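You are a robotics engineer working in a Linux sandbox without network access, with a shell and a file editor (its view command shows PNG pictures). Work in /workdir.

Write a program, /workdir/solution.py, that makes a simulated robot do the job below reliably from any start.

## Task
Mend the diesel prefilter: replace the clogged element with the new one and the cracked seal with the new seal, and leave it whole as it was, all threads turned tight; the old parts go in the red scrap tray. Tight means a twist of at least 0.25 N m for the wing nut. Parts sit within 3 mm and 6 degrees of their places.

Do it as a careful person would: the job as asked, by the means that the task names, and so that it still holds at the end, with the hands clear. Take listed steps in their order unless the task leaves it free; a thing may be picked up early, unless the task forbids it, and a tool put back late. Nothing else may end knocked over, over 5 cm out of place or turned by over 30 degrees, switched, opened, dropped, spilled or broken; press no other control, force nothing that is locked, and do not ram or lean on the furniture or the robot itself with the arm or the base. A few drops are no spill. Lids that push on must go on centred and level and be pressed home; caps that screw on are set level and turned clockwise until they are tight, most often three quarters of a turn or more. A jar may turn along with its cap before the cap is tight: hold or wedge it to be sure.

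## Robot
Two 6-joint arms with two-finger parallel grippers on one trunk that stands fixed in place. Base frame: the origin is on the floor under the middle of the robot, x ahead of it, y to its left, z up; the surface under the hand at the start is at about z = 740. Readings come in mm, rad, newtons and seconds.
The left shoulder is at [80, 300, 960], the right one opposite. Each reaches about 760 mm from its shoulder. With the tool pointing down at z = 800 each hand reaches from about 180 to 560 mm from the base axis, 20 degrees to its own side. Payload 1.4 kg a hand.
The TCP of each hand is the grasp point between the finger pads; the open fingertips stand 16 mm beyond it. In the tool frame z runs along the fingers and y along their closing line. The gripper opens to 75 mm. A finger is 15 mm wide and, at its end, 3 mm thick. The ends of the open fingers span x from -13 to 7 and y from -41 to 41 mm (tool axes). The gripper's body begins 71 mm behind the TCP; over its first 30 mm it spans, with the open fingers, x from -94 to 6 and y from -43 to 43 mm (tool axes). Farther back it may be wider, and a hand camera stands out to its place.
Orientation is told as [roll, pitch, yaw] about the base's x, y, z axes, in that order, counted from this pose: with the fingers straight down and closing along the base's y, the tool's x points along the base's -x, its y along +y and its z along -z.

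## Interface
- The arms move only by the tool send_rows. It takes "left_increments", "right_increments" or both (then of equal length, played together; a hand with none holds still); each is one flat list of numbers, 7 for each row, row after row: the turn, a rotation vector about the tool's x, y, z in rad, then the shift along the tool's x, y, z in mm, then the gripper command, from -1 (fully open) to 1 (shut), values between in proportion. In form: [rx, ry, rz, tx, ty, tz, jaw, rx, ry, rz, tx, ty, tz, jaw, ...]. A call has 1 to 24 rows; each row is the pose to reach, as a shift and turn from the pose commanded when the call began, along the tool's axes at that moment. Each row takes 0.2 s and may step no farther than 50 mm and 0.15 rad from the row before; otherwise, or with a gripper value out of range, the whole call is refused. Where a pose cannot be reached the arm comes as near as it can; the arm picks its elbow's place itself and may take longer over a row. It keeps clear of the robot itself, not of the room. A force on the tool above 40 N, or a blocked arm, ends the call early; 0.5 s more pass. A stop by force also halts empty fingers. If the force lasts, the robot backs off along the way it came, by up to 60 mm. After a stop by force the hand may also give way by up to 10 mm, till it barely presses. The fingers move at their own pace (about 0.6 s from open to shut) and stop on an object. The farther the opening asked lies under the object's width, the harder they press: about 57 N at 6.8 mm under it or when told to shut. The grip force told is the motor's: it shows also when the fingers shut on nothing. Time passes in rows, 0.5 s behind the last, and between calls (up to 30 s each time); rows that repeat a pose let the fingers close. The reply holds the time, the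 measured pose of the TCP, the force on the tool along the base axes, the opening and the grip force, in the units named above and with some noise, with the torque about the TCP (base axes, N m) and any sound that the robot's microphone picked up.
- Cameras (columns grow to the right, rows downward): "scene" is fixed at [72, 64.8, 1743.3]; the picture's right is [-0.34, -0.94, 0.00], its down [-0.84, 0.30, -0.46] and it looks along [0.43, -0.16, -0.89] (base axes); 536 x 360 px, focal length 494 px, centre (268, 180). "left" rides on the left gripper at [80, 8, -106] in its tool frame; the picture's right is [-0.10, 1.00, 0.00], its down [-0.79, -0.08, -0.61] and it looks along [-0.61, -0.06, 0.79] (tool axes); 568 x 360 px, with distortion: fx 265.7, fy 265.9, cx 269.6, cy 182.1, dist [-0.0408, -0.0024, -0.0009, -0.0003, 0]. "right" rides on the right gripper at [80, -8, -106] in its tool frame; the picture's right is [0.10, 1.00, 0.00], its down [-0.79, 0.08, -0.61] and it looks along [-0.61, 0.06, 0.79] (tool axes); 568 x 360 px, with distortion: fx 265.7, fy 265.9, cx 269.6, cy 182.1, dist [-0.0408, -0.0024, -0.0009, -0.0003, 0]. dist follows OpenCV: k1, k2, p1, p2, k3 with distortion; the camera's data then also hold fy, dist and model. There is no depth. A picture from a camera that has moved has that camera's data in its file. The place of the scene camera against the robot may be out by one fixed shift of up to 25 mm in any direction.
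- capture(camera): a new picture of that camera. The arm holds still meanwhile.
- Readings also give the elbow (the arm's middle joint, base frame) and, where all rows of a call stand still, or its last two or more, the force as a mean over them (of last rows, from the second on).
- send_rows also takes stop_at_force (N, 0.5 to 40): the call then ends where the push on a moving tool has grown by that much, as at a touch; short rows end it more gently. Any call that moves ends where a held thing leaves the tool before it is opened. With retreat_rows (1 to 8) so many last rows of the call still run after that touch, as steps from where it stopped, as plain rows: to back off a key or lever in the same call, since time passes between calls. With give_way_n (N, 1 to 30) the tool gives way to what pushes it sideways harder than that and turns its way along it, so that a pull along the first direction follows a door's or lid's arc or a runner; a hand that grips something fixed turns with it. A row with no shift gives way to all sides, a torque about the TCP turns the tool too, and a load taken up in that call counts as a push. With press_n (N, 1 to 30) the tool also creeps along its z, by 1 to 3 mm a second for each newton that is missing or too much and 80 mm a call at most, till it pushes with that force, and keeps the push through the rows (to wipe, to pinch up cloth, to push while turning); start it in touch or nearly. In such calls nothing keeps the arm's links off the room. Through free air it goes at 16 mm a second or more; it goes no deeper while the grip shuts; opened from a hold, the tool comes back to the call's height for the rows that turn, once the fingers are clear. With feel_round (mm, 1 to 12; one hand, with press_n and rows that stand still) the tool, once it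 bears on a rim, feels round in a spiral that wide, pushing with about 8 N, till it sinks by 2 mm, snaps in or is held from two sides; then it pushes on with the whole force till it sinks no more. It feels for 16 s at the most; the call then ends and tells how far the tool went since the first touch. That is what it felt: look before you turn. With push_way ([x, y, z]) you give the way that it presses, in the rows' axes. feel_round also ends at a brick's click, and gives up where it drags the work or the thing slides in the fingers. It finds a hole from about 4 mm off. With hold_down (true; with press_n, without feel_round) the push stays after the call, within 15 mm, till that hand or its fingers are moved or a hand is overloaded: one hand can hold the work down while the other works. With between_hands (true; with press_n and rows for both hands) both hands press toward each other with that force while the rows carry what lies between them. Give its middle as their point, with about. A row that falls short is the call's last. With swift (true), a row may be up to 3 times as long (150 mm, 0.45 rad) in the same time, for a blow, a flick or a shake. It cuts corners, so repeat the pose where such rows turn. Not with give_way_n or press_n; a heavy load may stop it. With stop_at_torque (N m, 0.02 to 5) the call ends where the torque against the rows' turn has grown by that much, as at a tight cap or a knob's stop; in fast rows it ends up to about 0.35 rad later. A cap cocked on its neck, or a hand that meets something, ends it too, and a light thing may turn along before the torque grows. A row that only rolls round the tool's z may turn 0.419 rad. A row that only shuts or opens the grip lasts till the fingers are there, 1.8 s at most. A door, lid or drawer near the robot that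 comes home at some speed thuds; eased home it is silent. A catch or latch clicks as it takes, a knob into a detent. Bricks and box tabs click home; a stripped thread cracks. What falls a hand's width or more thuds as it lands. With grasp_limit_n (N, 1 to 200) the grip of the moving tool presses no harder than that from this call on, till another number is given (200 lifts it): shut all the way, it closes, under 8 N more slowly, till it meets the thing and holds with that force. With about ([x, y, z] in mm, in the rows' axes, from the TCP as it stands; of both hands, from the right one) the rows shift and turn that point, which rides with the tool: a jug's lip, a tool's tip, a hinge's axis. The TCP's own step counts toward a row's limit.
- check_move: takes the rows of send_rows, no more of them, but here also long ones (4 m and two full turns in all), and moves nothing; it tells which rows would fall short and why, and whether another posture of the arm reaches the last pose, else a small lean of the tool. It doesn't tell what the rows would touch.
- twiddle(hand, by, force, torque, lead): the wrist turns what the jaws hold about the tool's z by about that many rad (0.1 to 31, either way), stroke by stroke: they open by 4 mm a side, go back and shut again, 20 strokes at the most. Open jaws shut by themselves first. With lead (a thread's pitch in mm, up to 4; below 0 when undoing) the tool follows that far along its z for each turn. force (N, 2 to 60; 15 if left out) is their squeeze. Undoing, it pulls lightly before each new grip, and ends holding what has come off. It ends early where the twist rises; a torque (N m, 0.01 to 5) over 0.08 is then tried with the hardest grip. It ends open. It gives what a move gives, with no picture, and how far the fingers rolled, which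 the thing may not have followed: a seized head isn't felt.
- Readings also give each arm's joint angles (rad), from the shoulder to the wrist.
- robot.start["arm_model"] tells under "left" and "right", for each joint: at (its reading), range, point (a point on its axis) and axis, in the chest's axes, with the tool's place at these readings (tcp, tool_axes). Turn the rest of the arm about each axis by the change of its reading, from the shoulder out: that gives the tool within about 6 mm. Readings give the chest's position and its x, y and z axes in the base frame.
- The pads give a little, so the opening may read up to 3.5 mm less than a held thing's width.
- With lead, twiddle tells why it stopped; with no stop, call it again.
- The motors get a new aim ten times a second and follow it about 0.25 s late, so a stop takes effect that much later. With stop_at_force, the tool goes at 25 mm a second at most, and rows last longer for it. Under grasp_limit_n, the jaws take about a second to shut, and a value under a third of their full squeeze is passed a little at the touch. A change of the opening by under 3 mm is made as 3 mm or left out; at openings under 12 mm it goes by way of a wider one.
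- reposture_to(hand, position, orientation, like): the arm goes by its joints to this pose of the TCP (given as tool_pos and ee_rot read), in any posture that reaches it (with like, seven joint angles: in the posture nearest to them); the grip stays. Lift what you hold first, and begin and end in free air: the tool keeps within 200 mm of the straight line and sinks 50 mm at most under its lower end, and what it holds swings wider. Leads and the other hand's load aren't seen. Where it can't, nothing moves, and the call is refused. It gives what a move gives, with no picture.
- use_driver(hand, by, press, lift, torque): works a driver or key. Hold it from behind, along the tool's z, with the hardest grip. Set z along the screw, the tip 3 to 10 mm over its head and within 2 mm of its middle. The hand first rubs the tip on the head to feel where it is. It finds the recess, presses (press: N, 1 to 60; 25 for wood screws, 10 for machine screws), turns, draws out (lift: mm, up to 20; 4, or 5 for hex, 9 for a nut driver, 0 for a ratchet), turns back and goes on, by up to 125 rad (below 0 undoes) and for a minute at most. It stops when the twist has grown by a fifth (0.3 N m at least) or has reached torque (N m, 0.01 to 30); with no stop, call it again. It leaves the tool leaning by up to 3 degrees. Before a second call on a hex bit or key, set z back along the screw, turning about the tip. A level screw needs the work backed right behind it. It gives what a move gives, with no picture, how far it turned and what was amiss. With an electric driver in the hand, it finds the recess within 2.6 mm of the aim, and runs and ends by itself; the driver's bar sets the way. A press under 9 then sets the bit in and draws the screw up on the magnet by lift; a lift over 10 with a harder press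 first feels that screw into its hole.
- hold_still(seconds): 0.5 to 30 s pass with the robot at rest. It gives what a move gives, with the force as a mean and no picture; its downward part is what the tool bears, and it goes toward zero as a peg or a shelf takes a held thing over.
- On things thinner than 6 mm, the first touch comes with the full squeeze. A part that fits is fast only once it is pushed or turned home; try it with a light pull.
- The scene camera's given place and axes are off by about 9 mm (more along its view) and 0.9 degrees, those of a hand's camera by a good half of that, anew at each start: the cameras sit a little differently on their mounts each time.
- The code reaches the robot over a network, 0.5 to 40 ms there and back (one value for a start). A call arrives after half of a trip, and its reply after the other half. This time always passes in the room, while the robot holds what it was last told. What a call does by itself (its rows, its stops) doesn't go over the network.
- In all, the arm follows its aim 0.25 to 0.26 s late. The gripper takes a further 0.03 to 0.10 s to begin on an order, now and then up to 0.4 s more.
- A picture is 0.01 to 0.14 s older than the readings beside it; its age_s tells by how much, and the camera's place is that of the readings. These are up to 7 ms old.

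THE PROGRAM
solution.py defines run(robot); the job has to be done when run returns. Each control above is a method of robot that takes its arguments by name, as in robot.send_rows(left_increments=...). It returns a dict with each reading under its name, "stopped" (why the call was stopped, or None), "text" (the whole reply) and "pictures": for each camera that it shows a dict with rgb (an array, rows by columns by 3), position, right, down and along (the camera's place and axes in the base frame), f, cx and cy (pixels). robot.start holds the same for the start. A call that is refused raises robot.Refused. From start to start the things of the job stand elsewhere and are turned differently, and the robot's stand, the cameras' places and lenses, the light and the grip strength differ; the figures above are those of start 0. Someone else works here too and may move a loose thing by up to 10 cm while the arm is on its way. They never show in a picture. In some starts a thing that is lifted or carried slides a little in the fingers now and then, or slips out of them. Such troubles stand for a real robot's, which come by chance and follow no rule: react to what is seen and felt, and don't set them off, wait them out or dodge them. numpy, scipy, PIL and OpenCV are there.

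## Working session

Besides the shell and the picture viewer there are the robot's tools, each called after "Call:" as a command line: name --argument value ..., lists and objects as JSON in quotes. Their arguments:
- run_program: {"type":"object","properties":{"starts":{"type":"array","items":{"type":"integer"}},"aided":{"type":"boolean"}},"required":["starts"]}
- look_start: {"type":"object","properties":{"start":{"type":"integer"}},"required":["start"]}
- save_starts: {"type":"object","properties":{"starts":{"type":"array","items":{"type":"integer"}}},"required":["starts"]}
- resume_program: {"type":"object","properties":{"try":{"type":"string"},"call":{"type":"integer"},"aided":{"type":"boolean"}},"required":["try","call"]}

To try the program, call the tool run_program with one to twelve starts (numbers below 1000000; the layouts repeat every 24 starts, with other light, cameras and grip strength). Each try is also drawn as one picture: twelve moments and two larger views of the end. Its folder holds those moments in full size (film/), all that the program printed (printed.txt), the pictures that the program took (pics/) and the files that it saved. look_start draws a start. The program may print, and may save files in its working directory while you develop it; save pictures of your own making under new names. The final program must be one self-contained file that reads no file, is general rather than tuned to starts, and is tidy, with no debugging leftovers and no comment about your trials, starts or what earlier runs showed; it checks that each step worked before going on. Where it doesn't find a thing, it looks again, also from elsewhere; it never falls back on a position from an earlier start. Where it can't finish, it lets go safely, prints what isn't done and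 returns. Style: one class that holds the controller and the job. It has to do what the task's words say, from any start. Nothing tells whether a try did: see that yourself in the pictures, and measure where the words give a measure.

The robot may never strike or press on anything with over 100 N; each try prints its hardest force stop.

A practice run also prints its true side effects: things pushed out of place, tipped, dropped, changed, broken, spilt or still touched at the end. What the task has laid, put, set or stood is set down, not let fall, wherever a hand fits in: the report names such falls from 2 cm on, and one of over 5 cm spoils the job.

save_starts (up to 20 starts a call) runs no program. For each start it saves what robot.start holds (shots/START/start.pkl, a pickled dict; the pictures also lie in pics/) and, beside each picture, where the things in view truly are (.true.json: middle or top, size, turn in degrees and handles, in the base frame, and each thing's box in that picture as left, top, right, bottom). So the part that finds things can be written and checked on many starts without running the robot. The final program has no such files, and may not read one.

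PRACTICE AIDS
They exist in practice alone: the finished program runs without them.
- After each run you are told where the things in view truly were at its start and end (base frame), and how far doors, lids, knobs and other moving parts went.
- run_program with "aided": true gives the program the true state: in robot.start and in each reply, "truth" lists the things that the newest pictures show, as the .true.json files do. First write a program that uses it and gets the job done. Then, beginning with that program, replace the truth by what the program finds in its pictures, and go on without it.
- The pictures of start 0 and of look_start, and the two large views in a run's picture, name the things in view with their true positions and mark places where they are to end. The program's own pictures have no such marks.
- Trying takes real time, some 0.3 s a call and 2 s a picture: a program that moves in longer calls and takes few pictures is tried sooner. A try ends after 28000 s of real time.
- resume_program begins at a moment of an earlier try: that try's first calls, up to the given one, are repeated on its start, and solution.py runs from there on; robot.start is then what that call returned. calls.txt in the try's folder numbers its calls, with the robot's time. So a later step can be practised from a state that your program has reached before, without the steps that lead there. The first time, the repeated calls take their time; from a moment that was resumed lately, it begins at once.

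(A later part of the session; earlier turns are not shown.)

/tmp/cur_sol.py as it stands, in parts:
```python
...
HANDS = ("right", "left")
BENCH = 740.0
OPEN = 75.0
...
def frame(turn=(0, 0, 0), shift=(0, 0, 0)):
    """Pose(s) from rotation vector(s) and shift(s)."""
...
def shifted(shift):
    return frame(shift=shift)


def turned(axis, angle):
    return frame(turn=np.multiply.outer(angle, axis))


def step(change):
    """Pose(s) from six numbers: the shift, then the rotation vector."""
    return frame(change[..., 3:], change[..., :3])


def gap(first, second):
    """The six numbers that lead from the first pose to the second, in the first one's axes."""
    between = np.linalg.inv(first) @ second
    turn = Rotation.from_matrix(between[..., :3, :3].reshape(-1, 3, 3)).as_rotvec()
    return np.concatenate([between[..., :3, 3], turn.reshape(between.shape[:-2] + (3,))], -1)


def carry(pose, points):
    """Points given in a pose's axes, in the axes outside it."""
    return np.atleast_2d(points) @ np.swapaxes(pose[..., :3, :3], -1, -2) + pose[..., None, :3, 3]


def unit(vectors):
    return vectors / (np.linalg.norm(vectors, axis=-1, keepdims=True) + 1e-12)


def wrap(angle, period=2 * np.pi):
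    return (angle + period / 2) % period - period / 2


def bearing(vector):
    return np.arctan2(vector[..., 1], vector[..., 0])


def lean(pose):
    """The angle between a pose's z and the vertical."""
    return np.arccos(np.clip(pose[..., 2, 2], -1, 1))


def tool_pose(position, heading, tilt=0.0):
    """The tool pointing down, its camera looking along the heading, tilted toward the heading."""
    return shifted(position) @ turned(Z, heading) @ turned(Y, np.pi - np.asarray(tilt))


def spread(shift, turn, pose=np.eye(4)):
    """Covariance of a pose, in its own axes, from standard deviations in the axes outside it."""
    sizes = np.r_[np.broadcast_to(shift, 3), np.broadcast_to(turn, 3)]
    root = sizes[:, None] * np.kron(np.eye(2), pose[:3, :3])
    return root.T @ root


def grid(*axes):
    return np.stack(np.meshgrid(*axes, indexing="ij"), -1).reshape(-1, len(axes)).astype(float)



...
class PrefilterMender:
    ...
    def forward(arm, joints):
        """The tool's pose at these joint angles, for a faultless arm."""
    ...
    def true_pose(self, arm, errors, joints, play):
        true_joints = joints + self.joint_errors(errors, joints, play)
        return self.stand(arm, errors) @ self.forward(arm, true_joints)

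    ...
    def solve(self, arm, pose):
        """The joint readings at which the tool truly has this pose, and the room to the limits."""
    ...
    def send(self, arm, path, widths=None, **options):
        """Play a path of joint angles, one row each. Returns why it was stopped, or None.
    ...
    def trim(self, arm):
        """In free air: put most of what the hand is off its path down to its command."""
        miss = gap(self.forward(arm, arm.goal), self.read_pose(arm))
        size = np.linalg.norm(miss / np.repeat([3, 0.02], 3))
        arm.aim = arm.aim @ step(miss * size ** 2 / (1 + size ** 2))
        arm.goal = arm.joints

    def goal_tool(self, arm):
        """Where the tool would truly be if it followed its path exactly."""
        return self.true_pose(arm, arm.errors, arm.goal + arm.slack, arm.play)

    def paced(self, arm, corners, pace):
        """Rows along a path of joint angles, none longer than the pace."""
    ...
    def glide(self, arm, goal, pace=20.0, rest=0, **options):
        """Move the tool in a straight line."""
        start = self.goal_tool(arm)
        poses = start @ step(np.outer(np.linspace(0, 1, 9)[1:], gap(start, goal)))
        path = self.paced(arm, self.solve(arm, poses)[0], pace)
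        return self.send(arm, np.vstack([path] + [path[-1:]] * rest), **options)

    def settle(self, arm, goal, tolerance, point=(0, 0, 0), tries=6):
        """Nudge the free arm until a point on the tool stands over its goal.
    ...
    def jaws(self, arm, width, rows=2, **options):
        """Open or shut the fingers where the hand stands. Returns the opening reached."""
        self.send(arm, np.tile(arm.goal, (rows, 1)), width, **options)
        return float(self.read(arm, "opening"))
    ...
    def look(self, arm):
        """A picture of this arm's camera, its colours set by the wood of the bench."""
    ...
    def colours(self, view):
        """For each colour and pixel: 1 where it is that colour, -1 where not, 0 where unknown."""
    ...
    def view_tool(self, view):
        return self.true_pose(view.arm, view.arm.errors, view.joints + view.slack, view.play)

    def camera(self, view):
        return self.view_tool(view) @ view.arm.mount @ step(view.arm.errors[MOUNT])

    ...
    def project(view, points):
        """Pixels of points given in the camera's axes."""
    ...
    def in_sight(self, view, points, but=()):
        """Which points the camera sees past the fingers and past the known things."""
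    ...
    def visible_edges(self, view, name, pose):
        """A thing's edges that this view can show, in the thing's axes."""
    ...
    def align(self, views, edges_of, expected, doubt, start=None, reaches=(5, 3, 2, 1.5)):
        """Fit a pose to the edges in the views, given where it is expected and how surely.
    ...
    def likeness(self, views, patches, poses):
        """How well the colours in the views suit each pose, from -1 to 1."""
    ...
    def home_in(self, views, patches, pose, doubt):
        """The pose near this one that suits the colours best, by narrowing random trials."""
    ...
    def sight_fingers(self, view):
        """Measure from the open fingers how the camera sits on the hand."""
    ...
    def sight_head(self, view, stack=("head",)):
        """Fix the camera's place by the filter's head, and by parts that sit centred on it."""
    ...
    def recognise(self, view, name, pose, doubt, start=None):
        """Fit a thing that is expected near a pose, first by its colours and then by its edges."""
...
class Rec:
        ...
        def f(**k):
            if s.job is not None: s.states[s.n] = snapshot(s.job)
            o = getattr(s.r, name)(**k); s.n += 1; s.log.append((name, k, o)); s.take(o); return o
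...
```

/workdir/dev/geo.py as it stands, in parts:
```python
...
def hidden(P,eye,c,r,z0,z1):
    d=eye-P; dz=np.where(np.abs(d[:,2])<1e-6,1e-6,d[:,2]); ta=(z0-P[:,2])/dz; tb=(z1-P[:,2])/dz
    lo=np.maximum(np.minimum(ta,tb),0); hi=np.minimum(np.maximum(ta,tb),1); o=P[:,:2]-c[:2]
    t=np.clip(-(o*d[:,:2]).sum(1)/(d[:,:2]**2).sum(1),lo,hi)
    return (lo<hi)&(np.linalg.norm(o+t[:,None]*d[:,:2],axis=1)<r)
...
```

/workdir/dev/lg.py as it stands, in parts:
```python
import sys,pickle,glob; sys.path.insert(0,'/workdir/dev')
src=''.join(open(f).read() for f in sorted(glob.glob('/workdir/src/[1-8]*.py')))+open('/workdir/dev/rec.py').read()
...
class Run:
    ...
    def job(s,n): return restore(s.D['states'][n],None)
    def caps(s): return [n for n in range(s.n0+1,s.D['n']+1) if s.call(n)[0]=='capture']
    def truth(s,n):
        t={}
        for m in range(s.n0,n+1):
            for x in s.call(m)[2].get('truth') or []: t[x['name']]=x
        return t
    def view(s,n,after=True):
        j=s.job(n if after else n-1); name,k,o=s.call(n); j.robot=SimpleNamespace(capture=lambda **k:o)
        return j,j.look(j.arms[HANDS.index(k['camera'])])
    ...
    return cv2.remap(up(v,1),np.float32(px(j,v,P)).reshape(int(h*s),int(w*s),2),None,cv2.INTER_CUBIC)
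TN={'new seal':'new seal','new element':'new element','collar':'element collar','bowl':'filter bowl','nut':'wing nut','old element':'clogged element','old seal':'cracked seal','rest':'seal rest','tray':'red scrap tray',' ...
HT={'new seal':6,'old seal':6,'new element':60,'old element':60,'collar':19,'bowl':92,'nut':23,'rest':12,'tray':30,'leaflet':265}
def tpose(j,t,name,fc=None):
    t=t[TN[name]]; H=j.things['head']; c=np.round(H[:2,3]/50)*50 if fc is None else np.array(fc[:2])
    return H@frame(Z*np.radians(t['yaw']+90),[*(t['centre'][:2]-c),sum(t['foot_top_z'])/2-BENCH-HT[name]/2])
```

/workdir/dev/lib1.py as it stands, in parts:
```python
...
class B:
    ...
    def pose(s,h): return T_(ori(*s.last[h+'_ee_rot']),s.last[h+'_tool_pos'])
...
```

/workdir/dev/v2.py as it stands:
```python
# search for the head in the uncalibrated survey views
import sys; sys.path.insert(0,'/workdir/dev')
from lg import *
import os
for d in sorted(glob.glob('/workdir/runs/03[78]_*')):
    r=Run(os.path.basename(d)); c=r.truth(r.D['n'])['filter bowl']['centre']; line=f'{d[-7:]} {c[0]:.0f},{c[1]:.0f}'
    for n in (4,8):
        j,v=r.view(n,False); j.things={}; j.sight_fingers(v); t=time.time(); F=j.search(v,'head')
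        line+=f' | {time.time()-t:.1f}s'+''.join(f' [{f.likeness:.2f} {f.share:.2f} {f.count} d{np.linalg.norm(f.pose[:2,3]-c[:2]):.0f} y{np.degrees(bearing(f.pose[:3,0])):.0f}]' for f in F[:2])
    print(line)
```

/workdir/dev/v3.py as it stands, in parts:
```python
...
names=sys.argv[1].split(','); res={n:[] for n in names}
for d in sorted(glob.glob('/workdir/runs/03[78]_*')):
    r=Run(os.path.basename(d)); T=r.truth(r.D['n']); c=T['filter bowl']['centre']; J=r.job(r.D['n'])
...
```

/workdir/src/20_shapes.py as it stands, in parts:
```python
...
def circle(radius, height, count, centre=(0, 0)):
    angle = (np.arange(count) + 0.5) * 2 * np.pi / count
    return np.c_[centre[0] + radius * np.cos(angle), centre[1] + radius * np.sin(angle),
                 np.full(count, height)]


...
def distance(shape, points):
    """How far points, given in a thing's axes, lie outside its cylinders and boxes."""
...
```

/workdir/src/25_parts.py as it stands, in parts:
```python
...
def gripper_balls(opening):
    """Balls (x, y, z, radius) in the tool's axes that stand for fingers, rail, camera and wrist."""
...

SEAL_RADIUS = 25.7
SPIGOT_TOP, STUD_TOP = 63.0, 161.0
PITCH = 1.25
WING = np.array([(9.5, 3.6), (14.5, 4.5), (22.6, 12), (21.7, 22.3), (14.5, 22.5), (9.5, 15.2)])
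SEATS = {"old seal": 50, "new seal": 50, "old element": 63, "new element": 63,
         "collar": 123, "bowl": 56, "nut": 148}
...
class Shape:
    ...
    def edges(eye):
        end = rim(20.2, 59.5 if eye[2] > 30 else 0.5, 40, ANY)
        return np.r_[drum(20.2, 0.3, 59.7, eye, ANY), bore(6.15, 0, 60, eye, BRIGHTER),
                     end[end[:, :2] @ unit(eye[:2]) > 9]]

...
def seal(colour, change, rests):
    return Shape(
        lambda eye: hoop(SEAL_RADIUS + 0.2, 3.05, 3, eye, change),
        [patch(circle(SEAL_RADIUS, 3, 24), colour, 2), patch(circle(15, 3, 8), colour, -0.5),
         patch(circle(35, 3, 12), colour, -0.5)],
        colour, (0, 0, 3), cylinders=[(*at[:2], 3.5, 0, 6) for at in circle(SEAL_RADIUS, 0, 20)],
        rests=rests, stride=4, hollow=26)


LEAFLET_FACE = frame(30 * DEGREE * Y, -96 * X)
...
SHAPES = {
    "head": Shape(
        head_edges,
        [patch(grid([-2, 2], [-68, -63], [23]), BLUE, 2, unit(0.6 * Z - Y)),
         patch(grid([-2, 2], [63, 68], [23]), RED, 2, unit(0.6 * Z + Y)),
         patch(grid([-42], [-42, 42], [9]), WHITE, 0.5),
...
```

```bash
cd /workdir && sed -i 's/hoop(SEAL_RADIUS + 0.2, 3.05, 3, eye, change)/hoop(SEAL_RADIUS, 3.1, 3, eye, change)/; s/^SEAL_RADIUS = 25.7/SEAL_RADIUS = 26.0/; s/(\*at\[:2\], 3.5, 0, 6)/(*at[:2], 3, 0.5, 5.5)/' src/25_parts.py && cat > /tmp/a.py <<'E'
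import sys; sys.path.insert(0,'/workdir/dev')
from lg import *
import os
for d in sorted(glob.glob('/workdir/runs/03[78]_*')):
    r=Run(os.path.basename(d)); T=r.truth(r.D['n']); c=T['filter bowl']['centre']; J=r.job(r.D['n']); line=d[-4:]
    ms=[m for m in r.caps() if m>55]; ms=[m for m in ms if m<=ms[0]+2]
    for n in ms:
        j,v=r.view(n); v.arm=J.arms[HANDS.index(v.arm.name)]; J.things={k:J.things[k] for k in ('head','bowl','nut')}; J.things['new element']=tpose(J,T,'new element',c)
        P=tpose(J,T,'new seal',c); f=J.recognise(v,'new seal',P@shifted(-6*Z),spread((10,10,10),(.01,.01,.001)))
        g=J.recognise(v,'new seal',P@shifted(-6*Z),spread((10,10,10),(.2,.2,.001)),f.pose)
        line+=f' | d {gap(P,f.pose)[:3].round(1)} {f.share:.2f} free z {gap(P,g.pose)[2]:.1f} lean {np.degrees(lean(g.pose)):.1f}'
        J.things['new seal']=f.pose; R=tpose(J,T,'rest',c); t=time.time()
        F=[J.recognise(v,'rest',Q,spread((3,3,.5),(.005,.005,.08)),Q) for Q in shifted(f.pose[:3,3]-12*Z)@turned(Z,np.arange(0,np.pi,.15))]
        F.sort(key=lambda f:-f.share); e=[np.degrees(wrap(gap(R,f.pose)[5],np.pi)) for f in F]; k=[i for i in range(len(F)) if abs(e[i])>10][0]
        line+=f' rest {e[0]:.0f} {F[0].share:.2f}/{F[k].share:.2f}'
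    print(line)
E
python3 /tmp/a.py
```

```text
t100 | d [ 0.9  0.  -0.5] 1.00 free z -0.8 lean 0.4 rest 0 0.95/0.36 | d [2.  0.5 1.4] 0.91 free z 1.8 lean 0.7 rest 0 0.93/0.25
t101 | d [ 0.6 -1.  -0.2] 1.00 free z -0.7 lean 1.0 rest -0 0.94/0.26 | d [ 1.4 -0.9  1.1] 0.93 free z 1.2 lean 0.3 rest -0 0.95/0.22
t102 | d [ 1.2  0.  -0.8] 1.00 free z -0.7 lean 0.2 rest 0 0.92/0.32 | d [0.5 0.4 1.1] 0.88 free z 1.1 lean 0.0 rest -0 0.94/0.29
t103 | d [-0.   0.5  0.5] 1.00 free z 0.1 lean 0.6 rest -1 0.94/0.27 | d [0.8 0.5 1. ] 0.93 free z 1.6 lean 1.0 rest -1 0.95/0.22
t104 | d [1.2 0.2 0.1] 1.00 free z 0.0 lean 0.2 rest 0 0.93/0.35 | d [1.5 0.3 0.6] 0.90 free z 0.8 lean 0.8 rest 0 0.92/0.32
t105 | d [ 1.2 -0.4  0. ] 1.00 free z -0.4 lean 0.6 rest -1 0.92/0.22 | d [1.6 0.  0.5] 0.97 free z 0.8 lean 0.6 rest -0 0.97/0.26
t106 | d [ 0.5 -0.8 -1. ] 1.00 free z -0.3 lean 1.4 rest 0 0.97/0.27 | d [ 0.5 -0.1  0.4] 0.96 free z 0.6 lean 0.5 rest 0 0.92/0.23
t107 | d [ 1.1 -2.4 -0.3] 1.00 free z -0.9 lean 0.7 rest -0 0.95/0.32 | d [ 2.6 -3.2  0.1] 0.91 free z 0.3 lean 0.6 rest 0 0.93/0.26
rt96 | d [ 1.  -1.2 -1.7] 1.00 free z -1.0 lean 1.2 rest -0 0.92/0.23
rt97 | d [2.5 0.7 0.7] 1.00 free z 0.5 lean 0.1 rest -1 0.92/0.28 | d [3.3 0.2 1.5] 1.00 free z 1.6 lean 0.5 rest -0 0.92/0.25
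rt98 | d [ 3.1 -0.4 -0.4] 1.00 free z -0.2 lean 0.0 rest 0 0.95/0.25 | d [2.7 0.8 0.8] 0.97 free z 1.0 lean 0.7 rest 0 0.92/0.29
rt99 | d [ 1.5 -1.  -0.2] 1.00 free z 0.3 lean 0.7 rest -0 0.94/0.34 | d [ 1.8 -1.3  1.2] 0.93 free z 1.5 lean 0.4 rest -0 0.93/0.26
t108 | d [ 1.2  0.7 -0.2] 1.00 free z -0.6 lean 0.5 rest -0 0.95/0.23 | d [1.7 0.8 1.4] 1.00 free z 1.3 lean 0.4 rest 0 0.92/0.22
t109 | d [ 1.2 -1.2  0.4] 1.00 free z 0.9 lean 1.0 rest 0 0.94/0.27 | d [ 1.9 -1.9  1.1] 0.89 free z 1.4 lean 0.6 rest 0 0.92/0.30
t110 | d [ 0.5  0.8 -0.6] 1.00 free z -0.5 lean 0.6 rest -1 0.91/0.28 | d [1.5 0.6 0.3] 0.90 free z 0.6 lean 0.9 rest -0 0.90/0.23
t111 | d [ 1.7 -0.4 -0.1] 1.00 free z 0.6 lean 0.8 rest -0 0.92/0.25 | d [2.3 0.3 1. ] 1.00 free z 1.6 lean 0.9 rest -0 0.97/0.21
t113 | d [ 1.5 -1.7 -0.1] 1.00 free z -0.5 lean 0.6 rest 0 0.98/0.31 | d [ 1.5 -0.7  0.9] 0.91 free z 1.2 lean 0.7 rest 0 0.97/0.25
t115 | d [ 2.1 -0.2 -0.8] 1.00 free z -0.8 lean 0.4 rest 0 0.95/0.30 | d [ 1.8 -0.1 -0.4] 1.00 free z -0.2 lean 0.3 rest 0 0.93/0.31
t117 | d [ 1.8  0.5 -0.9] 1.00 free z -0.1 lean 0.7 rest -0 0.97/0.31 | d [1.6 1.3 0.5] 0.88 free z 0.8 lean 0.3 rest 0 0.92/0.30
t118 | d [ 0.7  0.6 -0.8] 1.00 free z -0.9 lean 0.2 rest 0 0.92/0.35 | d [1.3 1.4 0.5] 0.92 free z 0.3 lean 0.8 rest 0 0.96/0.33
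```

```bash
cd /workdir
cat > src/27_grips.py <<'E'


# ---------------------------------------------------------------- the grips

@dataclass
class Grip:
    """A way to hold a part: the tool's pose in the part's axes, and how the fingers are set."""

    tool: np.ndarray
    gape: float
    width: float
    force: float
    cost: float
    backed: bool = False


def across(height, pad, tilts, gape, width, force):
    """Grips across an upright part, with a point of the pads on its axis at this height."""
    return [Grip(tool_pose(height * Z, 0, tilt) @ shifted(np.negative(pad)), gape, width, force,
                 cost=6 * (tilt - 0.25) ** 2) for tilt in tilts]


def by_the_wall():
    """Grips on a ring's wall: upright where the ring is backed from below, else leaning outward."""
    wall = shifted([-SEAL_RADIUS, 0, 3])
    grips = []
    for heading in (np.pi / 2, -np.pi / 2):
        upright = wall @ tool_pose([0, 0, 0], heading, -0.33) @ shifted([3.5, 0, -14])
        leaning = wall @ turned(Y, -0.65) @ tool_pose([0, 0, 12], heading)
        grips += [Grip(upright, 16, 6.3, 25, 0, backed=True), Grip(leaning, 15, 7.5, 25, 1.5)]
    return grips


TILTS = (-0.2, 0.05, 0.25, 0.45, 0.65, 0.85, 1.05)
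GRIPS = {
    "nut": across(16.5, (-2, 0, 5), TILTS, 58, 44.8, 30),
    "bowl": across(72, (-2, 0, 5), TILTS, OPEN, 54.6, 25),
    "collar": across(13, (-1, 0, 11), TILTS, 45, 22.8, 20),
    "old element": across(46, (-2, 0, 5), TILTS, 60, 39.5, 20),
    "new element": across(46, (-2, 0, 5), TILTS, 60, 39.5, 20),
    "old seal": by_the_wall(),
    "new seal": by_the_wall(),
}


class Setback(Exception):
    """A step did not work out and has to be done again."""

E
cat > src/45_find.py <<'E'

    # ------------------------------------------------------------ finding

    def recognise(self, view, name, pose, doubt, start=None):
        """Fit a thing that is expected near a pose, first by its colours and then by its edges."""
        patches = SHAPES[name].patches
        if start is None:
            start = self.home_in([view], patches, pose, doubt)
        fit = self.align([view], lambda view, pose: self.visible_edges(view, name, pose),
                         pose, doubt, start)
        fit.likeness = self.likeness([view], patches, fit.pose[None])[0]
        fit.merit = fit.likeness / 2 + fit.share * fit.count / (fit.count + 8)
        fit.sure = fit.likeness > 0.25 and fit.share > 0.6 and fit.count > 30
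        return fit

    @staticmethod
    def best(fits):
        return max(fits, key=lambda fit: fit.merit, default=None)

    def search(self, view, name):
        """Fits of a thing at the places on the bench where the view has its colours."""
        shape, to_camera = SHAPES[name], np.linalg.inv(self.camera(view))
        unlike = np.uint8(self.colours(view)[shape.colour] < 0.2)
        away = cv2.distanceTransform(unlike, cv2.DIST_L2, 3) / view.lens["f"]
        places = grid(np.arange(150, 800, shape.stride), np.arange(-620, 620, shape.stride), [BENCH])
        if "leaflet" in self.things and name != "leaflet":
            x, y, _ = carry(np.linalg.inv(self.things["leaflet"] @ LEAFLET_FACE), places).T
            places = places[(x < -10) | (np.abs(y) > 220 + x)]
        fits = []
        for rest in shape.rests:
            middle = carry(rest, shape.middle)[0]
            points = carry(to_camera, places + middle * Z)
            pixels = (self.project(view, points) + 1.5).astype(int)
            inside = ((pixels > 0) & (pixels < np.array(away.shape[::-1]) - 1)).all(1)
            near = away[tuple(pixels[inside].T[::-1])] * points[inside, 2] < shape.hollow
            period = shape.symmetry if abs(rest[2, 2]) > 0.99 else 2 * np.pi
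            yaws = np.arange(0, period + 1e-9, shape.yaw_stride)
            poses = (shifted(places[inside][near])[:, None] @ turned(Z, yaws)
                     @ shifted(middle * (-1, -1, 0)) @ rest).reshape(-1, 4, 4)
            merit = self.likeness([view], shape.patches, poses)
            for _ in range(4):
                if not len(merit) or merit.max() < 0.15:
                    break
                pose = poses[merit.argmax()]
                merit[np.linalg.norm(poses[:, :3, 3] - pose[:3, 3], axis=1) < 5 * shape.stride] = -1
                doubt = spread((8, 8, 3), (0.015, 0.015, 0.2 if period else 0.001), pose)
                if not view.arm.sightings:
                    doubt = spread(8, (0.05, 0.05, 0.1))
                fits.append(self.recognise(view, name, pose, doubt))
        return [fit for fit in fits if fit.sure]

    def spot(self, views, name):
        """Search whole views for a thing, and note its place. Returns whether it was found."""
        fit = self.best([fit for view in views for fit in self.search(view, name)])
        if fit:
            self.things[name] = fit.pose
        return fit is not None

    def measure(self, view, name):
        """Measure a thing afresh, close to where it was last seen. Returns whether it is there."""
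        pose, shape = self.things[name], SHAPES[name]
        yaw = 0.1 if shape.symmetry or abs(pose[2, 2]) < 0.9 else 0.001
        ring = name in RINGS
        fit = self.recognise(view, name, pose, spread((6, 6, 6 if ring else 2), (0.01, 0.01, yaw), pose))
        if name in GRIPS and fit.share < 0.85:
            askew = self.recognise(view, name, pose, spread(8, (0.25, 0.25, yaw), pose))
            fit = askew if askew.merit > fit.merit + 0.12 else fit
        if fit.sure:
            self.things[name] = fit.pose
        return fit.sure

    def measure_on_stud(self, view, name):
        """Measure a part that has the stud through it. Returns whether it is there."""
        seat = self.seat(name)
        if name in RINGS:
            trials = [(seat @ shifted(rise * Z), spread((1, 1, 3), (0.05, 0.05, 0.001))) for rise in (0, 10)]
            trials += [(seat @ turned(Z, way) @ frame(0.45 * Y, (7, 0, 8)), spread(4, (0.2, 0.2, 0.001)))
                       for way in np.arange(6) * np.pi / 3]
        elif name == "nut":
            trials = [(seat @ frame(yaw * Z, 4 * Z), spread((0.8, 0.8, 4), (0.015, 0.015, 0.25)))
                      for yaw in np.arange(6) * np.pi / 6]
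        else:
            trials = [(seat @ shifted(rise * Z), spread((0.8, 0.8, 2), (0.01, 0.01, 0.001)))
                      for rise in range(0, 21, 4)]
        by_colour = name in RINGS or name == "nut"
        fit = self.best(self.recognise(view, name, pose, doubt, None if by_colour else pose)
                        for pose, doubt in trials)
        there = fit.share > 0.55 and fit.count > 18 and fit.likeness > 0.05
        if there:
            self.things[name] = fit.pose
        return there

    def measure_rest(self, view):
        """Find the wooden rest by its edges, where the new seal lies on it."""
        seal = self.things["new seal"]
        if 8 < seal[2, 3] - BENCH < 16:
            poses = shifted(seal[:3, 3] - 12 * Z) @ turned(Z, np.arange(0, np.pi, 0.15))
            doubt = spread((3, 3, 0.5), (0.005, 0.005, 0.08))
            fit = max((self.recognise(view, "rest", pose, doubt, pose) for pose in poses),
                      key=lambda fit: fit.count)
            if fit.share > 0.6:
                self.things["rest"] = fit.pose

    def middle(self, name):
        return carry(self.things[name], SHAPES[name].middle)[0]

    def on_stud(self, name):
        return np.hypot(*(self.middle(name) - self.things["head"][:3, 3])[:2]) < 20

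    def review(self, view, but=()):
        """Check that the loose things in view still lie where they did. Returns whether all do."""
        unmoved = True
        for name in list(self.things):
            if name in ("head", "rest", *but) or self.on_stud(name):
                continue
            pose, patches = self.things[name], SHAPES[name].patches
            if self.in_sight(view, carry(pose, patches[:, :3]), but=[name]).mean() < 0.85:
                continue
            near = self.home_in([view], patches, pose, spread(5, 0.02))
            if self.likeness([view], patches, near[None])[0] < 0.2 and self.spot([view], name):
                unmoved &= np.linalg.norm(gap(pose, self.things[name])[:3]) < 12
        return unmoved

    def look_at(self, point, name=None, distance=140, side=0.0):
        """A picture of a point from a free place, by the arm that has the better one."""
        turns, tilts = grid(np.arange(-4, 5) * 0.4, [-0.3, -0.05, 0.2, 0.45, 0.7]).T
        choices = []
        for arm, farther in product(self.fit_arms(), (0, 60)):
            poses = (tool_pose(point, bearing(point - arm.shoulder) + turns, tilts)
                     @ shifted(-(distance + farther) * Z))
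            cost = self.strain(arm, poses[:, None], OPEN, margin=20)
            cost += (turns - side) ** 2 + 4 * (tilts - 0.2) ** 2 + farther / 60 + 1.5 * arm.at_home
            around_it = point + circle(25, 0, 8)
            for index in np.flatnonzero(np.isfinite(cost)):
                eye = (poses[index] @ arm.mount)[:3, 3]
                cost[index] += 8 * self.hidden(eye, around_it, but=[name]).mean()
            choices.append((cost.min(), arm, poses[cost.argmin()]))
        cost, arm, pose = min(choices, key=lambda choice: choice[0])
        if not np.isfinite(cost):
            raise Setback("no camera can be brought over the place")
        self.travel(arm, pose, OPEN)
        return self.look_round(arm)

    def look_round(self, arm):
        """A picture with the hand at rest, tied to the filter's head if that is near."""
        self.jaws(arm, arm.width, 1)
        view = self.look(arm)
        if np.hypot(*(self.tool(arm) - self.things["head"])[:2, 3]) < 120:
            self.sight_head(view)
        return view

    def confirm(self, name):
        """Take a close look at a thing, from one side after another. Returns whether it is there."""
        for side in (0, 1.2, -1.2):
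            view = self.look_at(self.middle(name), name, side=side)
            if self.on_stud(name):
                if self.measure_on_stud(view, name):
                    return True
            elif self.measure(view, name):
                if name == "new seal":
                    self.measure_rest(view)
                self.review(view, but=[name])
                return True
            else:
                self.spot([view], name)
        self.last_seen = self.middle(name)
        del self.things[name]
        return False

    def locate(self, name):
        """Find a thing: where it was last seen, else on the stud, else anywhere on the bench."""
        if name in self.things and self.confirm(name):
            return
        if name in SEATS and np.hypot(*(self.last_seen - self.things["head"][:3, 3])[:2]) < 40:
            view = self.look_at(carry(self.seat(name), SHAPES[name].middle)[0], name)
            if self.measure_on_stud(view, name) or self.spot([view], name) and self.confirm(name):
                return
        places = grid([270, 480], [-400, -140, 140, 400], [BENCH])
        places = places[np.argsort(np.linalg.norm(places - self.last_seen, axis=1))]
        for side, place in [*product([0], places), *product([1.2, -1.2], places[:3])]:
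            with suppress(Setback):
                if self.spot([self.look_at(place, None, 230, side)], name) and self.confirm(name):
                    return
        raise Setback(f"the {name} is nowhere to be seen")
E
cat > src/50_plan.py <<'E'

    # ------------------------------------------------------------ planning

    def clearance(self, arm, joints, balls, but=()):
        """For each set of joint angles: how far balls on the tool stay from everything known."""
        centres, radii = balls[:, :3], balls[:, 3]
        points = carry(self.true_pose(arm, arm.errors, joints + arm.slack, arm.play), centres)
        ahead = self.forward(arm, joints)[:, 0]
        free = np.minimum(points[..., 2] - BENCH, ahead[:, :3] @ centres.T + ahead[:, 3:] - TRUNK)
        for name, pose in self.things.items():
            if name not in but:
                low, high = SHAPES[name].bounds
                local = (points - pose[:3, 3]) @ pose[:3, :3]
                beyond = np.maximum(low - local, local - high).max(-1) - radii
                near = beyond < np.minimum((free - radii).min(1, keepdims=True), 80)
                free[near] = np.minimum(free[near], distance(SHAPES[name], local[near]))
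        return (free - radii).min(1)

    def strain(self, arm, ways, width, but=(), margin=2.0):
        """The cost of each way (a row of tool poses): infinite if out of reach or blocked."""
        joints, room = self.solve(arm, ways)
        room, cost = room.min(1), np.full(len(ways), np.inf)
        for chunk in np.array_split(np.flatnonzero(room > 0.06), len(ways) // 200 + 1):
            if len(chunk):
                free = self.clearance(arm, joints[chunk].reshape(-1, 6), gripper_balls(width), but)
                free = free.reshape(len(chunk), -1).min(1) - margin
                cost[chunk] = np.where(free > 0, 20 / (np.abs(free) + 2) + 0.2 / room[chunk], np.inf)
        return cost

    def way_out(self, name, places, tools):
        """Tool poses from a part's place upward, till the part is free of the stud or the bench."""
        over_stud = np.linalg.norm((places - self.things["head"])[..., :2, 3], axis=-1) < 20
        lift = np.where(over_stud, BENCH + STUD_TOP + 14 - places[..., 2, 3], 45)
        return shifted(np.multiply.outer(np.multiply.outer(lift, [0, 0.15, 0.4, 0.7, 1]), Z)) @ tools[..., None, :, :]

    def best_stance(self, arm, name, places, tool, width, extra=0.0, spins=SPINS):
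        """The cheapest of these places for a part, each at every spin, with the tool so on it."""
        places = places[:, None] @ turned(Z, spins)
        extra = np.broadcast_to(extra, places.shape[:2]).ravel()
        places = places.reshape(-1, 4, 4)
        cost = extra + self.strain(arm, self.way_out(name, places, places @ tool), width, [name])
        cost += 3 * np.abs((places @ tool)[:, 2, 1] - tool[2, 1])
        return cost.min(), places[cost.argmin()]

    def backing(self, name):
        """For each spin: zero if a ring's wall lies on something where it is gripped, else infinite."""
        under = carry(self.things[name] @ turned(Z, SPINS), grid([1 - SEAL_RADIUS], [-9, 9], [-4]))
        points = under.reshape(-1, 3)
        free = np.min([points[:, 2] - BENCH] + [
            distance(SHAPES[other], carry(np.linalg.inv(pose), points))
            for other, pose in self.things.items() if other != name], axis=0)
        return np.where((free.reshape(-1, 2) < 0).all(1), 0, np.inf)

    def plan(self, name, places, extra):
        """The arm, grip and spin with which a part is best brought to one of these places."""
        plans, here = [], self.things[name][None]
        spins = np.array([0, np.pi]) if name == "nut" else SPINS
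        for arm, grip in product(self.fit_arms(), GRIPS[name]):
            backing = self.backing(name) if grip.backed else 0
            first, start = self.best_stance(arm, name, here, grip.tool, grip.gape, backing, spins)
            cost = first + grip.cost + arm.at_home + self.failures.get((name, id(grip)), 0)
            if cost < min([plan.cost for plan in plans], default=np.inf):
                cost += self.best_stance(arm, name, places, grip.tool, grip.gape, extra)[0]
                plans.append(SimpleNamespace(cost=cost, arm=arm, grip=grip, start=start))
        return min([plan for plan in plans if np.isfinite(plan.cost)],
                   key=lambda plan: plan.cost, default=None)

    def nearest_arm(self, point):
        return min(self.fit_arms(), key=lambda arm: np.hypot(*(point - arm.shoulder)[:2]))

    def parking(self, name, source, onward):
        """Free places on the bench between two points, with room for a hand, and their costs."""
        points = grid(np.arange(240, 600, 15), np.arange(-480, 481, 15), [BENCH])
        cost = (np.linalg.norm(points - source, axis=1) + np.linalg.norm(points - onward, axis=1)) / 300
        cost += (np.maximum(300 - points[:, 0], 0) / 40) ** 2
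        for end in (source, onward):
            out = np.linalg.norm((points - self.nearest_arm(end).shoulder)[:, :2], axis=1)
            cost += (np.maximum(np.abs(out - 360) - 80, 0) / 25) ** 2
        radius, _, height = SHAPES[name].bounds[1]
        for other, pose in self.things.items():
            if other != name:
                free = distance(SHAPES[other], carry(np.linalg.inv(pose), points + 5 * Z)) - radius
                wanted = 35 + 0.7 * min(max(height, SHAPES[other].bounds[1][2]), 92)
                cost += np.where(free > 25, (np.maximum(wanted - free, 0) / 25) ** 2, np.inf)
        bare = np.max([self.likeness([view], BARE_BENCH, shifted(points)) for view in self.surveys], axis=0)
        cost += 6 * np.maximum(0.7 - bare, 0)
        chosen = []
        for index in np.argsort(cost)[:150]:
            if len(chosen) < 6 and all(np.linalg.norm(points[index] - points[i]) > 40 for i in chosen):
                chosen.append(index)
        return shifted(points[chosen]), cost[chosen, None]

    def tray_places(self, name):
        """Free places in the tray, and their costs. A ring may be let go just above the floor."""
        local = grid([-20, 0, 20], [-50, -25, 0, 25, 50], [4, 12] if name in RINGS else [4])
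        points = carry(self.things["tray"], local) * (1, 1, 0) + (BENCH + local) * Z
        cost = np.abs(local[:, 0]) / 60 + local[:, 2] / 8
        if name not in RINGS:
            cost += (50 - np.abs(local[:, 1])) / 30
        for other in set(GRIPS) & set(self.things) - {name}:
            apart = np.linalg.norm((points - self.middle(other))[:, :2], axis=1)
            cost += np.where(apart > 62, 60 / apart, np.inf)
        return shifted(points), cost[:, None]

    def raised(self, arm, pose, balls, height):
        """Joint angles from a pose up to where all the balls are this high, drawn in if need be."""
        rise = BENCH + height - (carry(pose, balls[:, :3])[:, 2] - np.maximum(balls[:, 3], 0)).min()
        inward = unit((arm.shoulder - pose[:3, 3]) * (1, 1, 0))
        path = []
        for up in np.linspace(0, rise, int(max(rise, 0) / 40) + 2)[1:] if rise > 3 else []:
            joints, room = self.solve(arm, shifted(up * Z + np.outer(np.arange(0, 240, 15), inward)) @ pose)
            path.append(joints[np.argmax(np.minimum(room, 0.06))])
        return path

    def route(self, arm, goal, width):
        """Rows of joint angles to a pose, over the top of things and slowly near them."""
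        balls = gripper_balls(width)
        if arm.load:
            shell = carry(arm.hold, SHAPES[arm.load].shell)
            balls = np.r_[balls, np.c_[shell, np.zeros(len(shell))]]
        start, end, routes = self.goal_tool(arm), self.solve(arm, goal)[0], []
        for first, second in ((0, 0), (110, 110), (190, 110), (110, 190), (190, 190), (230, 230)):
            corners = np.array([*self.raised(arm, start, balls, first),
                                *self.raised(arm, goal, balls, second)[::-1], end])
            path = np.vstack([arm.goal, self.paced(arm, corners, 7, 0.04)])
            poses = self.true_pose(arm, arm.errors, path, arm.play)
            free = self.clearance(arm, path, balls)
            moves = np.diff(carry(poses, balls[::8, :3]), axis=0)
            lowest = carry(poses, balls[:, :3])[..., 2].min(1) - BENCH
            pace = np.clip(10 + 0.2 * free[1:], 10, np.where(lowest[1:] > 180, 40, 24))
            time = np.maximum(np.linalg.norm(moves, axis=2).max(1) / pace,
                              np.linalg.norm(gap(poses[:-1], poses[1:])[:, 3:], axis=1) / 0.115)
            sideways = np.linalg.norm(moves[..., :2], axis=2).max(1)
            cost = (time @ (1 + (np.maximum(25 - free[1:], 0) / 5) ** 2)
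                    + sideways @ (lowest[1:] < 100) / 3)
            if free.min() > min(4, free[0] - 2, free[-1] - 2):
                routes.append((cost, path, time))
        if not routes:
            raise Setback("there is no free way for the hand")
        return self.rows_by_time(*min(routes, key=lambda route: route[0])[1:])

    def travel(self, arm, goal, width=None):
        """Bring the tool to a pose through free air, with the other arm out of the way."""
        for other in self.arms:
            if other is not arm:
                self.go_home(other)
        width = arm.width if width is None or arm.load else width
        self.trim(arm)
        arm.at_home = False
        self.insist(self.send(arm, self.route(arm, goal, max(width, self.opening(arm))), width))

    def go_home(self, arm):
        if not arm.at_home:
            home = tool_pose([270, arm.side * 440, BENCH + 260], arm.side * 0.3, 0.2)
            self.trim(arm)
            self.insist(self.send(arm, self.route(arm, home, self.opening(arm))))
            arm.at_home = True

    @staticmethod
    def insist(stopped):
        if stopped:
            raise Setback(f"a move was stopped: {stopped}")
E
cat > src/60_handle.py <<'E'

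    # ------------------------------------------------------------ picking and placing

    def lower(self, arm, goal, tolerance=1.0, point=(0, 0, 0), short=10):
        """Come down on a pose: settle just short of it, between the fingers' planes, then go on."""
        self.insist(self.glide(arm, self.backed_off(goal, short), 15))
        self.settle(arm, self.backed_off(goal, short), tolerance, point)

    @staticmethod
    def backed_off(tool, by):
        return shifted(by * unit(Z - tool[2, 1] * tool[:3, 1])) @ tool

    def withdraw(self, arm, top):
        """Take the open fingers off a part, and rise to a pose above it."""
        self.glide(arm, self.backed_off(self.tool(arm), 16), 15)
        self.glide(arm, top, 25)

    def pick(self, name, plan):
        """Look closely at a part, grip it and lift it clear."""
        arm, grip, on_stud = plan.arm, plan.grip, self.on_stud(name)
        self.things[name] = plan.start
        top = self.way_out(name, plan.start, plan.start @ grip.tool)[-1]
        self.travel(arm, top, grip.gape)
        view = self.look_round(arm)
        if not on_stud:
            there = self.measure(view, name) and np.linalg.norm(gap(plan.start, self.things[name])[:3]) < 12
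            if not (self.review(view, but=[name]) and there):
                raise Setback(f"the {name} or something near it has moved")
        tool = self.things[name] @ grip.tool
        try:
            self.lower(arm, tool, short=14)
            self.insist(self.glide(arm, shifted(-4 * grip.backed * Z) @ tool, 8))
            opening = self.jaws(arm, 0, grasp_limit_n=grip.force)
            if abs(opening - grip.width) > 3:
                self.failures[name, id(grip)] = self.failures.get((name, id(grip)), 0) + 1
                raise Setback(f"the fingers did not get hold of the {name}")
        except Setback:
            self.jaws(arm, grip.gape)
            self.withdraw(arm, top)
            raise
        hold, held = np.linalg.inv(grip.tool), self.tool(arm)
        off = (np.linalg.inv(held) @ self.things.pop(name) - hold)[:3, 3]
        arm.load, arm.grip, arm.hold = name, grip, shifted(off * (1, 0, 1)) @ hold
        self.insist(self.glide(arm, shifted((top[2, 3] - held[2, 3]) * Z) @ held, 14))
        self.trim(arm)

    def check_load(self, arm, view):
        """Measure how the part sits in the fingers."""
        ring, fits = arm.load in RINGS, []
        for wider in (1, 4):
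            sizes = np.r_[1.5, 0.4, 1.5, 0.05 if ring else 0.01, 0.04, 0.03 if ring else 0.01]
            slides = shifted(10 * Z) @ step(np.diag(sizes) / 100) @ shifted(-10 * Z)
            root = 100 * wider * gap(arm.hold, slides @ arm.hold)
            pose = self.view_tool(view) @ arm.hold
            fit = self.recognise(view, arm.load, pose, root.T @ root, pose if wider == 1 else None)
            fit.merit -= 0.02 * wider
            fits.append(fit)
        fit = self.best(fits)
        if fit.share > 0.5 and fit.count > 15:
            arm.hold = np.linalg.inv(self.view_tool(view)) @ fit.pose

    def bring_over(self, arm, places, extra):
        """Carry the load over the best of these places. Returns that place, or None."""
        for _ in range(4):
            tool = np.linalg.inv(arm.hold)
            cost, place = self.best_stance(arm, arm.load, places, tool, arm.grip.gape, extra)
            if not np.isfinite(cost):
                return None
            self.travel(arm, self.way_out(arm.load, place, place @ tool)[-1])
            view = self.look_round(arm)
            self.check_load(arm, view)
            if not self.review(view):
                raise Setback("something has moved near the place")
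            if np.linalg.norm(gap(np.eye(4), arm.hold @ tool) / np.repeat([5, 0.1], 3)) < 1:
                return place
        raise Setback(f"the {arm.load} does not sit still in the fingers")

    def let_go(self, arm, place, top):
        """Release the load where it stands, and rise."""
        self.glide(arm, self.tool(arm))
        self.things[arm.load], arm.load = place, None
        self.jaws(arm, arm.grip.gape)
        self.withdraw(arm, top)

    def set_down(self, arm, place):
        """Stand the load on the bench or in the tray, from just above."""
        tool, top = place @ np.linalg.inv(arm.hold), self.goal_tool(arm)
        self.lower(arm, tool, 2.5)
        for depth in (3, 6, 9):
            self.insist(self.glide(arm, shifted(-depth * Z) @ tool, 6))
            if self.short_of_goal(arm) > 2.5 or arm.load in RINGS:
                break
        self.let_go(arm, place, top)

    def short_of_goal(self, arm):
        """How far the tool stands above where it was sent."""
        return (self.tool(arm) - self.goal_tool(arm))[2, 3]

    def thread_on(self, arm, place):
        """Lower the load over the stud, centring it before each narrow spot."""
        name, top = arm.load, self.goal_tool(arm)
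        gates, end = GATES[name]

        def tool_at(foot):
            return shifted(aside + (foot - SEATS[name]) * Z) @ place @ np.linalg.inv(arm.hold)

        for foot, mouth in gates:
            for attempt, aside in enumerate(np.r_[np.zeros((2, 3)), circle(2, 0, 5)]):
                self.insist(self.glide(arm, tool_at(foot + 6), 14))
                if attempt or foot < STUD_TOP - 20:
                    self.trim(arm)
                    self.check_load(arm, self.look_round(arm))
                self.settle(arm, tool_at(foot + 5), 0.6, carry(arm.hold, mouth * Z)[0])
                deepest = max(foot - 12, end)
                self.glide(arm, tool_at(max(foot - 12, end - 4)), 6)
                if (self.tool(arm) - tool_at(deepest))[2, 3] < max(3.5, (foot - deepest) / 2):
                    break
            else:
                self.glide(arm, top, 14)
                raise Setback(f"the {name} does not go over the stud")
        self.glide(arm, tool_at(end - 4), 8)
        self.let_go(arm, shifted((end - SEATS[name]) * Z) @ place, top)

    def arrived(self, name, goal):
        """Whether a part, as last seen, lies where it should."""
        pose = self.things[name]
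        if goal == "tray":
            x, y, z = carry(np.linalg.inv(self.things["tray"]), self.middle(name))[0]
            return abs(x) < 50 and abs(y) < 80 and z < (20 if name in RINGS else 42)
        if goal == "bench":
            return distance(SHAPES["head"], carry(np.linalg.inv(self.things["head"]), self.middle(name)))[0] > 55
        off = gap(self.things["head"], pose)
        return np.hypot(*off[:2]) < 4 and off[2] < GATES[name][1] + 3 and lean(pose) < 0.22

    def transfer(self, name, goal):
        """Bring a part to the bench, the tray or the stud, by way of the bench if need be."""
        for _ in range(5):
            arm = next((arm for arm in self.arms if arm.load == name), None)
            if goal == "tray" and (not arm or goal not in self.things):
                self.locate("tray")
            if not arm:
                self.locate(name)
                if self.arrived(name, goal):
                    return
            source = (self.tool(arm) if arm else self.things[name])[:3, 3]
            options = [self.parking(name, source, self.middle("tray" if goal == "tray" else "head"))]
            if goal != "bench":
                options.insert(0, self.tray_places(name) if goal == "tray" else (self.seat(name)[None], 0))
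            if not arm:
                plan = next(filter(None, (self.plan(name, *option) for option in options)), None)
                if not plan:
                    raise Setback(f"no hand can get at the {name}")
                self.pick(name, plan)
                arm = plan.arm
            for option in options:
                place = self.bring_over(arm, *option)
                if place is not None:
                    put = self.thread_on if goal == "stud" and option is options[0] else self.set_down
                    put(arm, place)
                    break
            else:
                raise Setback(f"the {name} cannot be put down as it is held")
        raise Setback(f"the {name} does not stay where it is put")
E
cat > src/70_job.py <<'E'

    # ------------------------------------------------------------ the job

    def fit_arms(self):
        """The arms that are calibrated well enough to work with."""
        return [arm for arm in self.arms if len(arm.sightings) >= 4]

    def find_filter(self, arm):
        """Look over the bench from high up until the filter's head is in view."""
        for x, y, heading, tilt in ((280, 180, -0.6, 0.2), (300, 250, 0.1, 0.2), (280, 100, -0.9, 0.35)):
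            self.travel(arm, tool_pose([x, arm.side * y, BENCH + 320], arm.side * heading, tilt), OPEN)
            self.jaws(arm, OPEN, 1)
            view = self.look(arm)
            self.sight_fingers(view)
            fit = self.best(self.search(view, "head"))
            if fit and fit.count > 80:
                if "head" not in self.things:
                    self.things["head"] = frame(bearing(fit.pose[:3, 0]) * Z, [*fit.pose[:2, 3], BENCH])
                    self.things.update({name: self.seat(name) for name in ("bowl", "nut")})
                if self.sight_head(view, ("head", "bowl"), fit.pose):
                    return view
        return None

    def calibrate_on_filter(self, arm):
        """Look at the filter from several sides, to learn this arm's errors."""
        head, views = self.things["head"][:3, 3], []
        leans = np.arange(0, 0.8, 0.1)
        for heading, tilt, back, up in ((0, 0.4, 50, 180), (0, 0.75, 100, 130), (1, 0.35, 30, 150),
                                        (1.6, 0, -10, 130), (0, 0.15, 0, 130), (-1, 0.35, 30, 150),
                                        (-1.6, 0, -10, 130)):
            poses = (frame(bearing(head - arm.shoulder) * Z, head + 80 * Z) @ turned(Y, -leans)
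                     @ shifted(np.outer(60 * leans, Z)) @ turned(Z, heading)
                     @ tool_pose([-back, 0, up], 0, tilt))
            usable = np.isfinite(self.strain(arm, poses[:, None], OPEN, margin=15))
            if usable.any():
                self.travel(arm, poses[usable.argmax()])
                self.jaws(arm, OPEN, 1)
                views.append(self.look(arm))
                self.sight_fingers(views[-1])
                self.sight_head(views[-1], ("head", "bowl"))
        return views

    def survey(self):
        """Find the filter, calibrate both arms on it, and find the other things."""
        for arm in self.arms[::-1]:
            view = arm not in self.fit_arms() and self.find_filter(arm)
            if view:
                views = [view] + self.calibrate_on_filter(arm)
                if arm in self.fit_arms():
                    self.surveys += views[:2]
        if not self.fit_arms():
            raise Setback("the filter is nowhere to be seen")
        self.last_seen = self.middle("head")
        self.spot(self.surveys, "leaflet")
        for name in ("tray", "new element", "new seal"):
            if not self.spot(self.surveys, name):
                self.locate(name)

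    def sight_nut(self, arm):
        """Look down on the nut on the stud. Returns the heading at which the fingers fit its tips."""
        head = self.things["head"][:3, 3]
        outward = bearing(head - arm.shoulder)
        for side in (0, 0.9, -0.9):
            self.travel(arm, tool_pose(head + 208 * Z, outward + side, 0.3), OPEN)
            if self.measure_on_stud(self.look_round(arm), "nut"):
                return outward + wrap(bearing(self.things["nut"][:3, 0]) - outward, np.pi)
        self.things.pop("nut", None)
        raise Setback("the nut is not on the stud")

    def on_nut(self, heading, foot):
        """The tool's pose with the nut's tips between the pads."""
        return tool_pose(self.things["head"][:3, 3] + (foot + 20) * Z, heading, 0.2) @ shifted(2 * X)

    def straddle_nut(self, arm, heading, foot):
        self.travel(arm, self.on_nut(heading, 185), NUT_GAPE)
        self.insist(self.glide(arm, self.on_nut(heading, foot), 10))
        self.settle(arm, self.on_nut(heading, foot), 0.7)

    def swing(self, arm, start, end, foot, rows=10, **options):
        """Turn the tool about the stud. Returns why it was stopped, or None."""
        headings = np.linspace(start, end, rows + 1)[1:]
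        return self.send(arm, self.solve(arm, self.on_nut(headings, foot))[0], **options)

    def regrip_nut(self, arm, start, end, foot):
        """Let go of the nut, swing back half a turn and take its tips again."""
        headings = np.r_[start, np.linspace(start, end, 10), end, end, end]
        self.insist(self.send(arm, self.solve(arm, self.on_nut(headings, foot))[0],
                              [NUT_GAPE] * 12 + [NUT_PINCH] * 2, swift=True))

    def leave_nut(self, arm):
        self.jaws(arm, NUT_GAPE)
        self.glide(arm, shifted(38 * Z) @ self.tool(arm))

    def unscrew(self):
        """Undo the nut in half turns until it lifts off the stud, and keep hold of it."""
        arm = self.nearest_arm(self.middle("head"))
        last = bearing(self.middle("head") - arm.shoulder) + np.pi / 2
        for _ in range(6):
            heading = self.sight_nut(arm)
            self.straddle_nut(arm, heading, self.nut_foot)
            self.jaws(arm, NUT_SQUEEZE, grasp_limit_n=200)
            for stroke in range(5):
                if stroke:
                    heading = last - np.pi
                    self.regrip_nut(arm, last, heading, self.nut_foot)
                self.insist(self.swing(arm, heading, last, self.nut_foot, 10 if stroke else 20, swift=True))
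                self.nut_foot = min(self.nut_foot + PITCH * (last - heading) / (2 * np.pi), NUT_FREE)
                if self.nut_foot == NUT_FREE and stroke:
                    held = self.tool(arm)
                    self.glide(arm, shifted(12 * Z) @ held, 6)
                    if (self.tool(arm) - held)[2, 3] > 6 and abs(self.opening(arm) - 44.8) < 2:
                        self.glide(arm, held, 6)
                        self.leave_nut(arm)
                        return
                    self.glide(arm, held, 6)
            self.leave_nut(arm)
        raise Setback("the nut does not come off")
E
```

```text
(no output)
```

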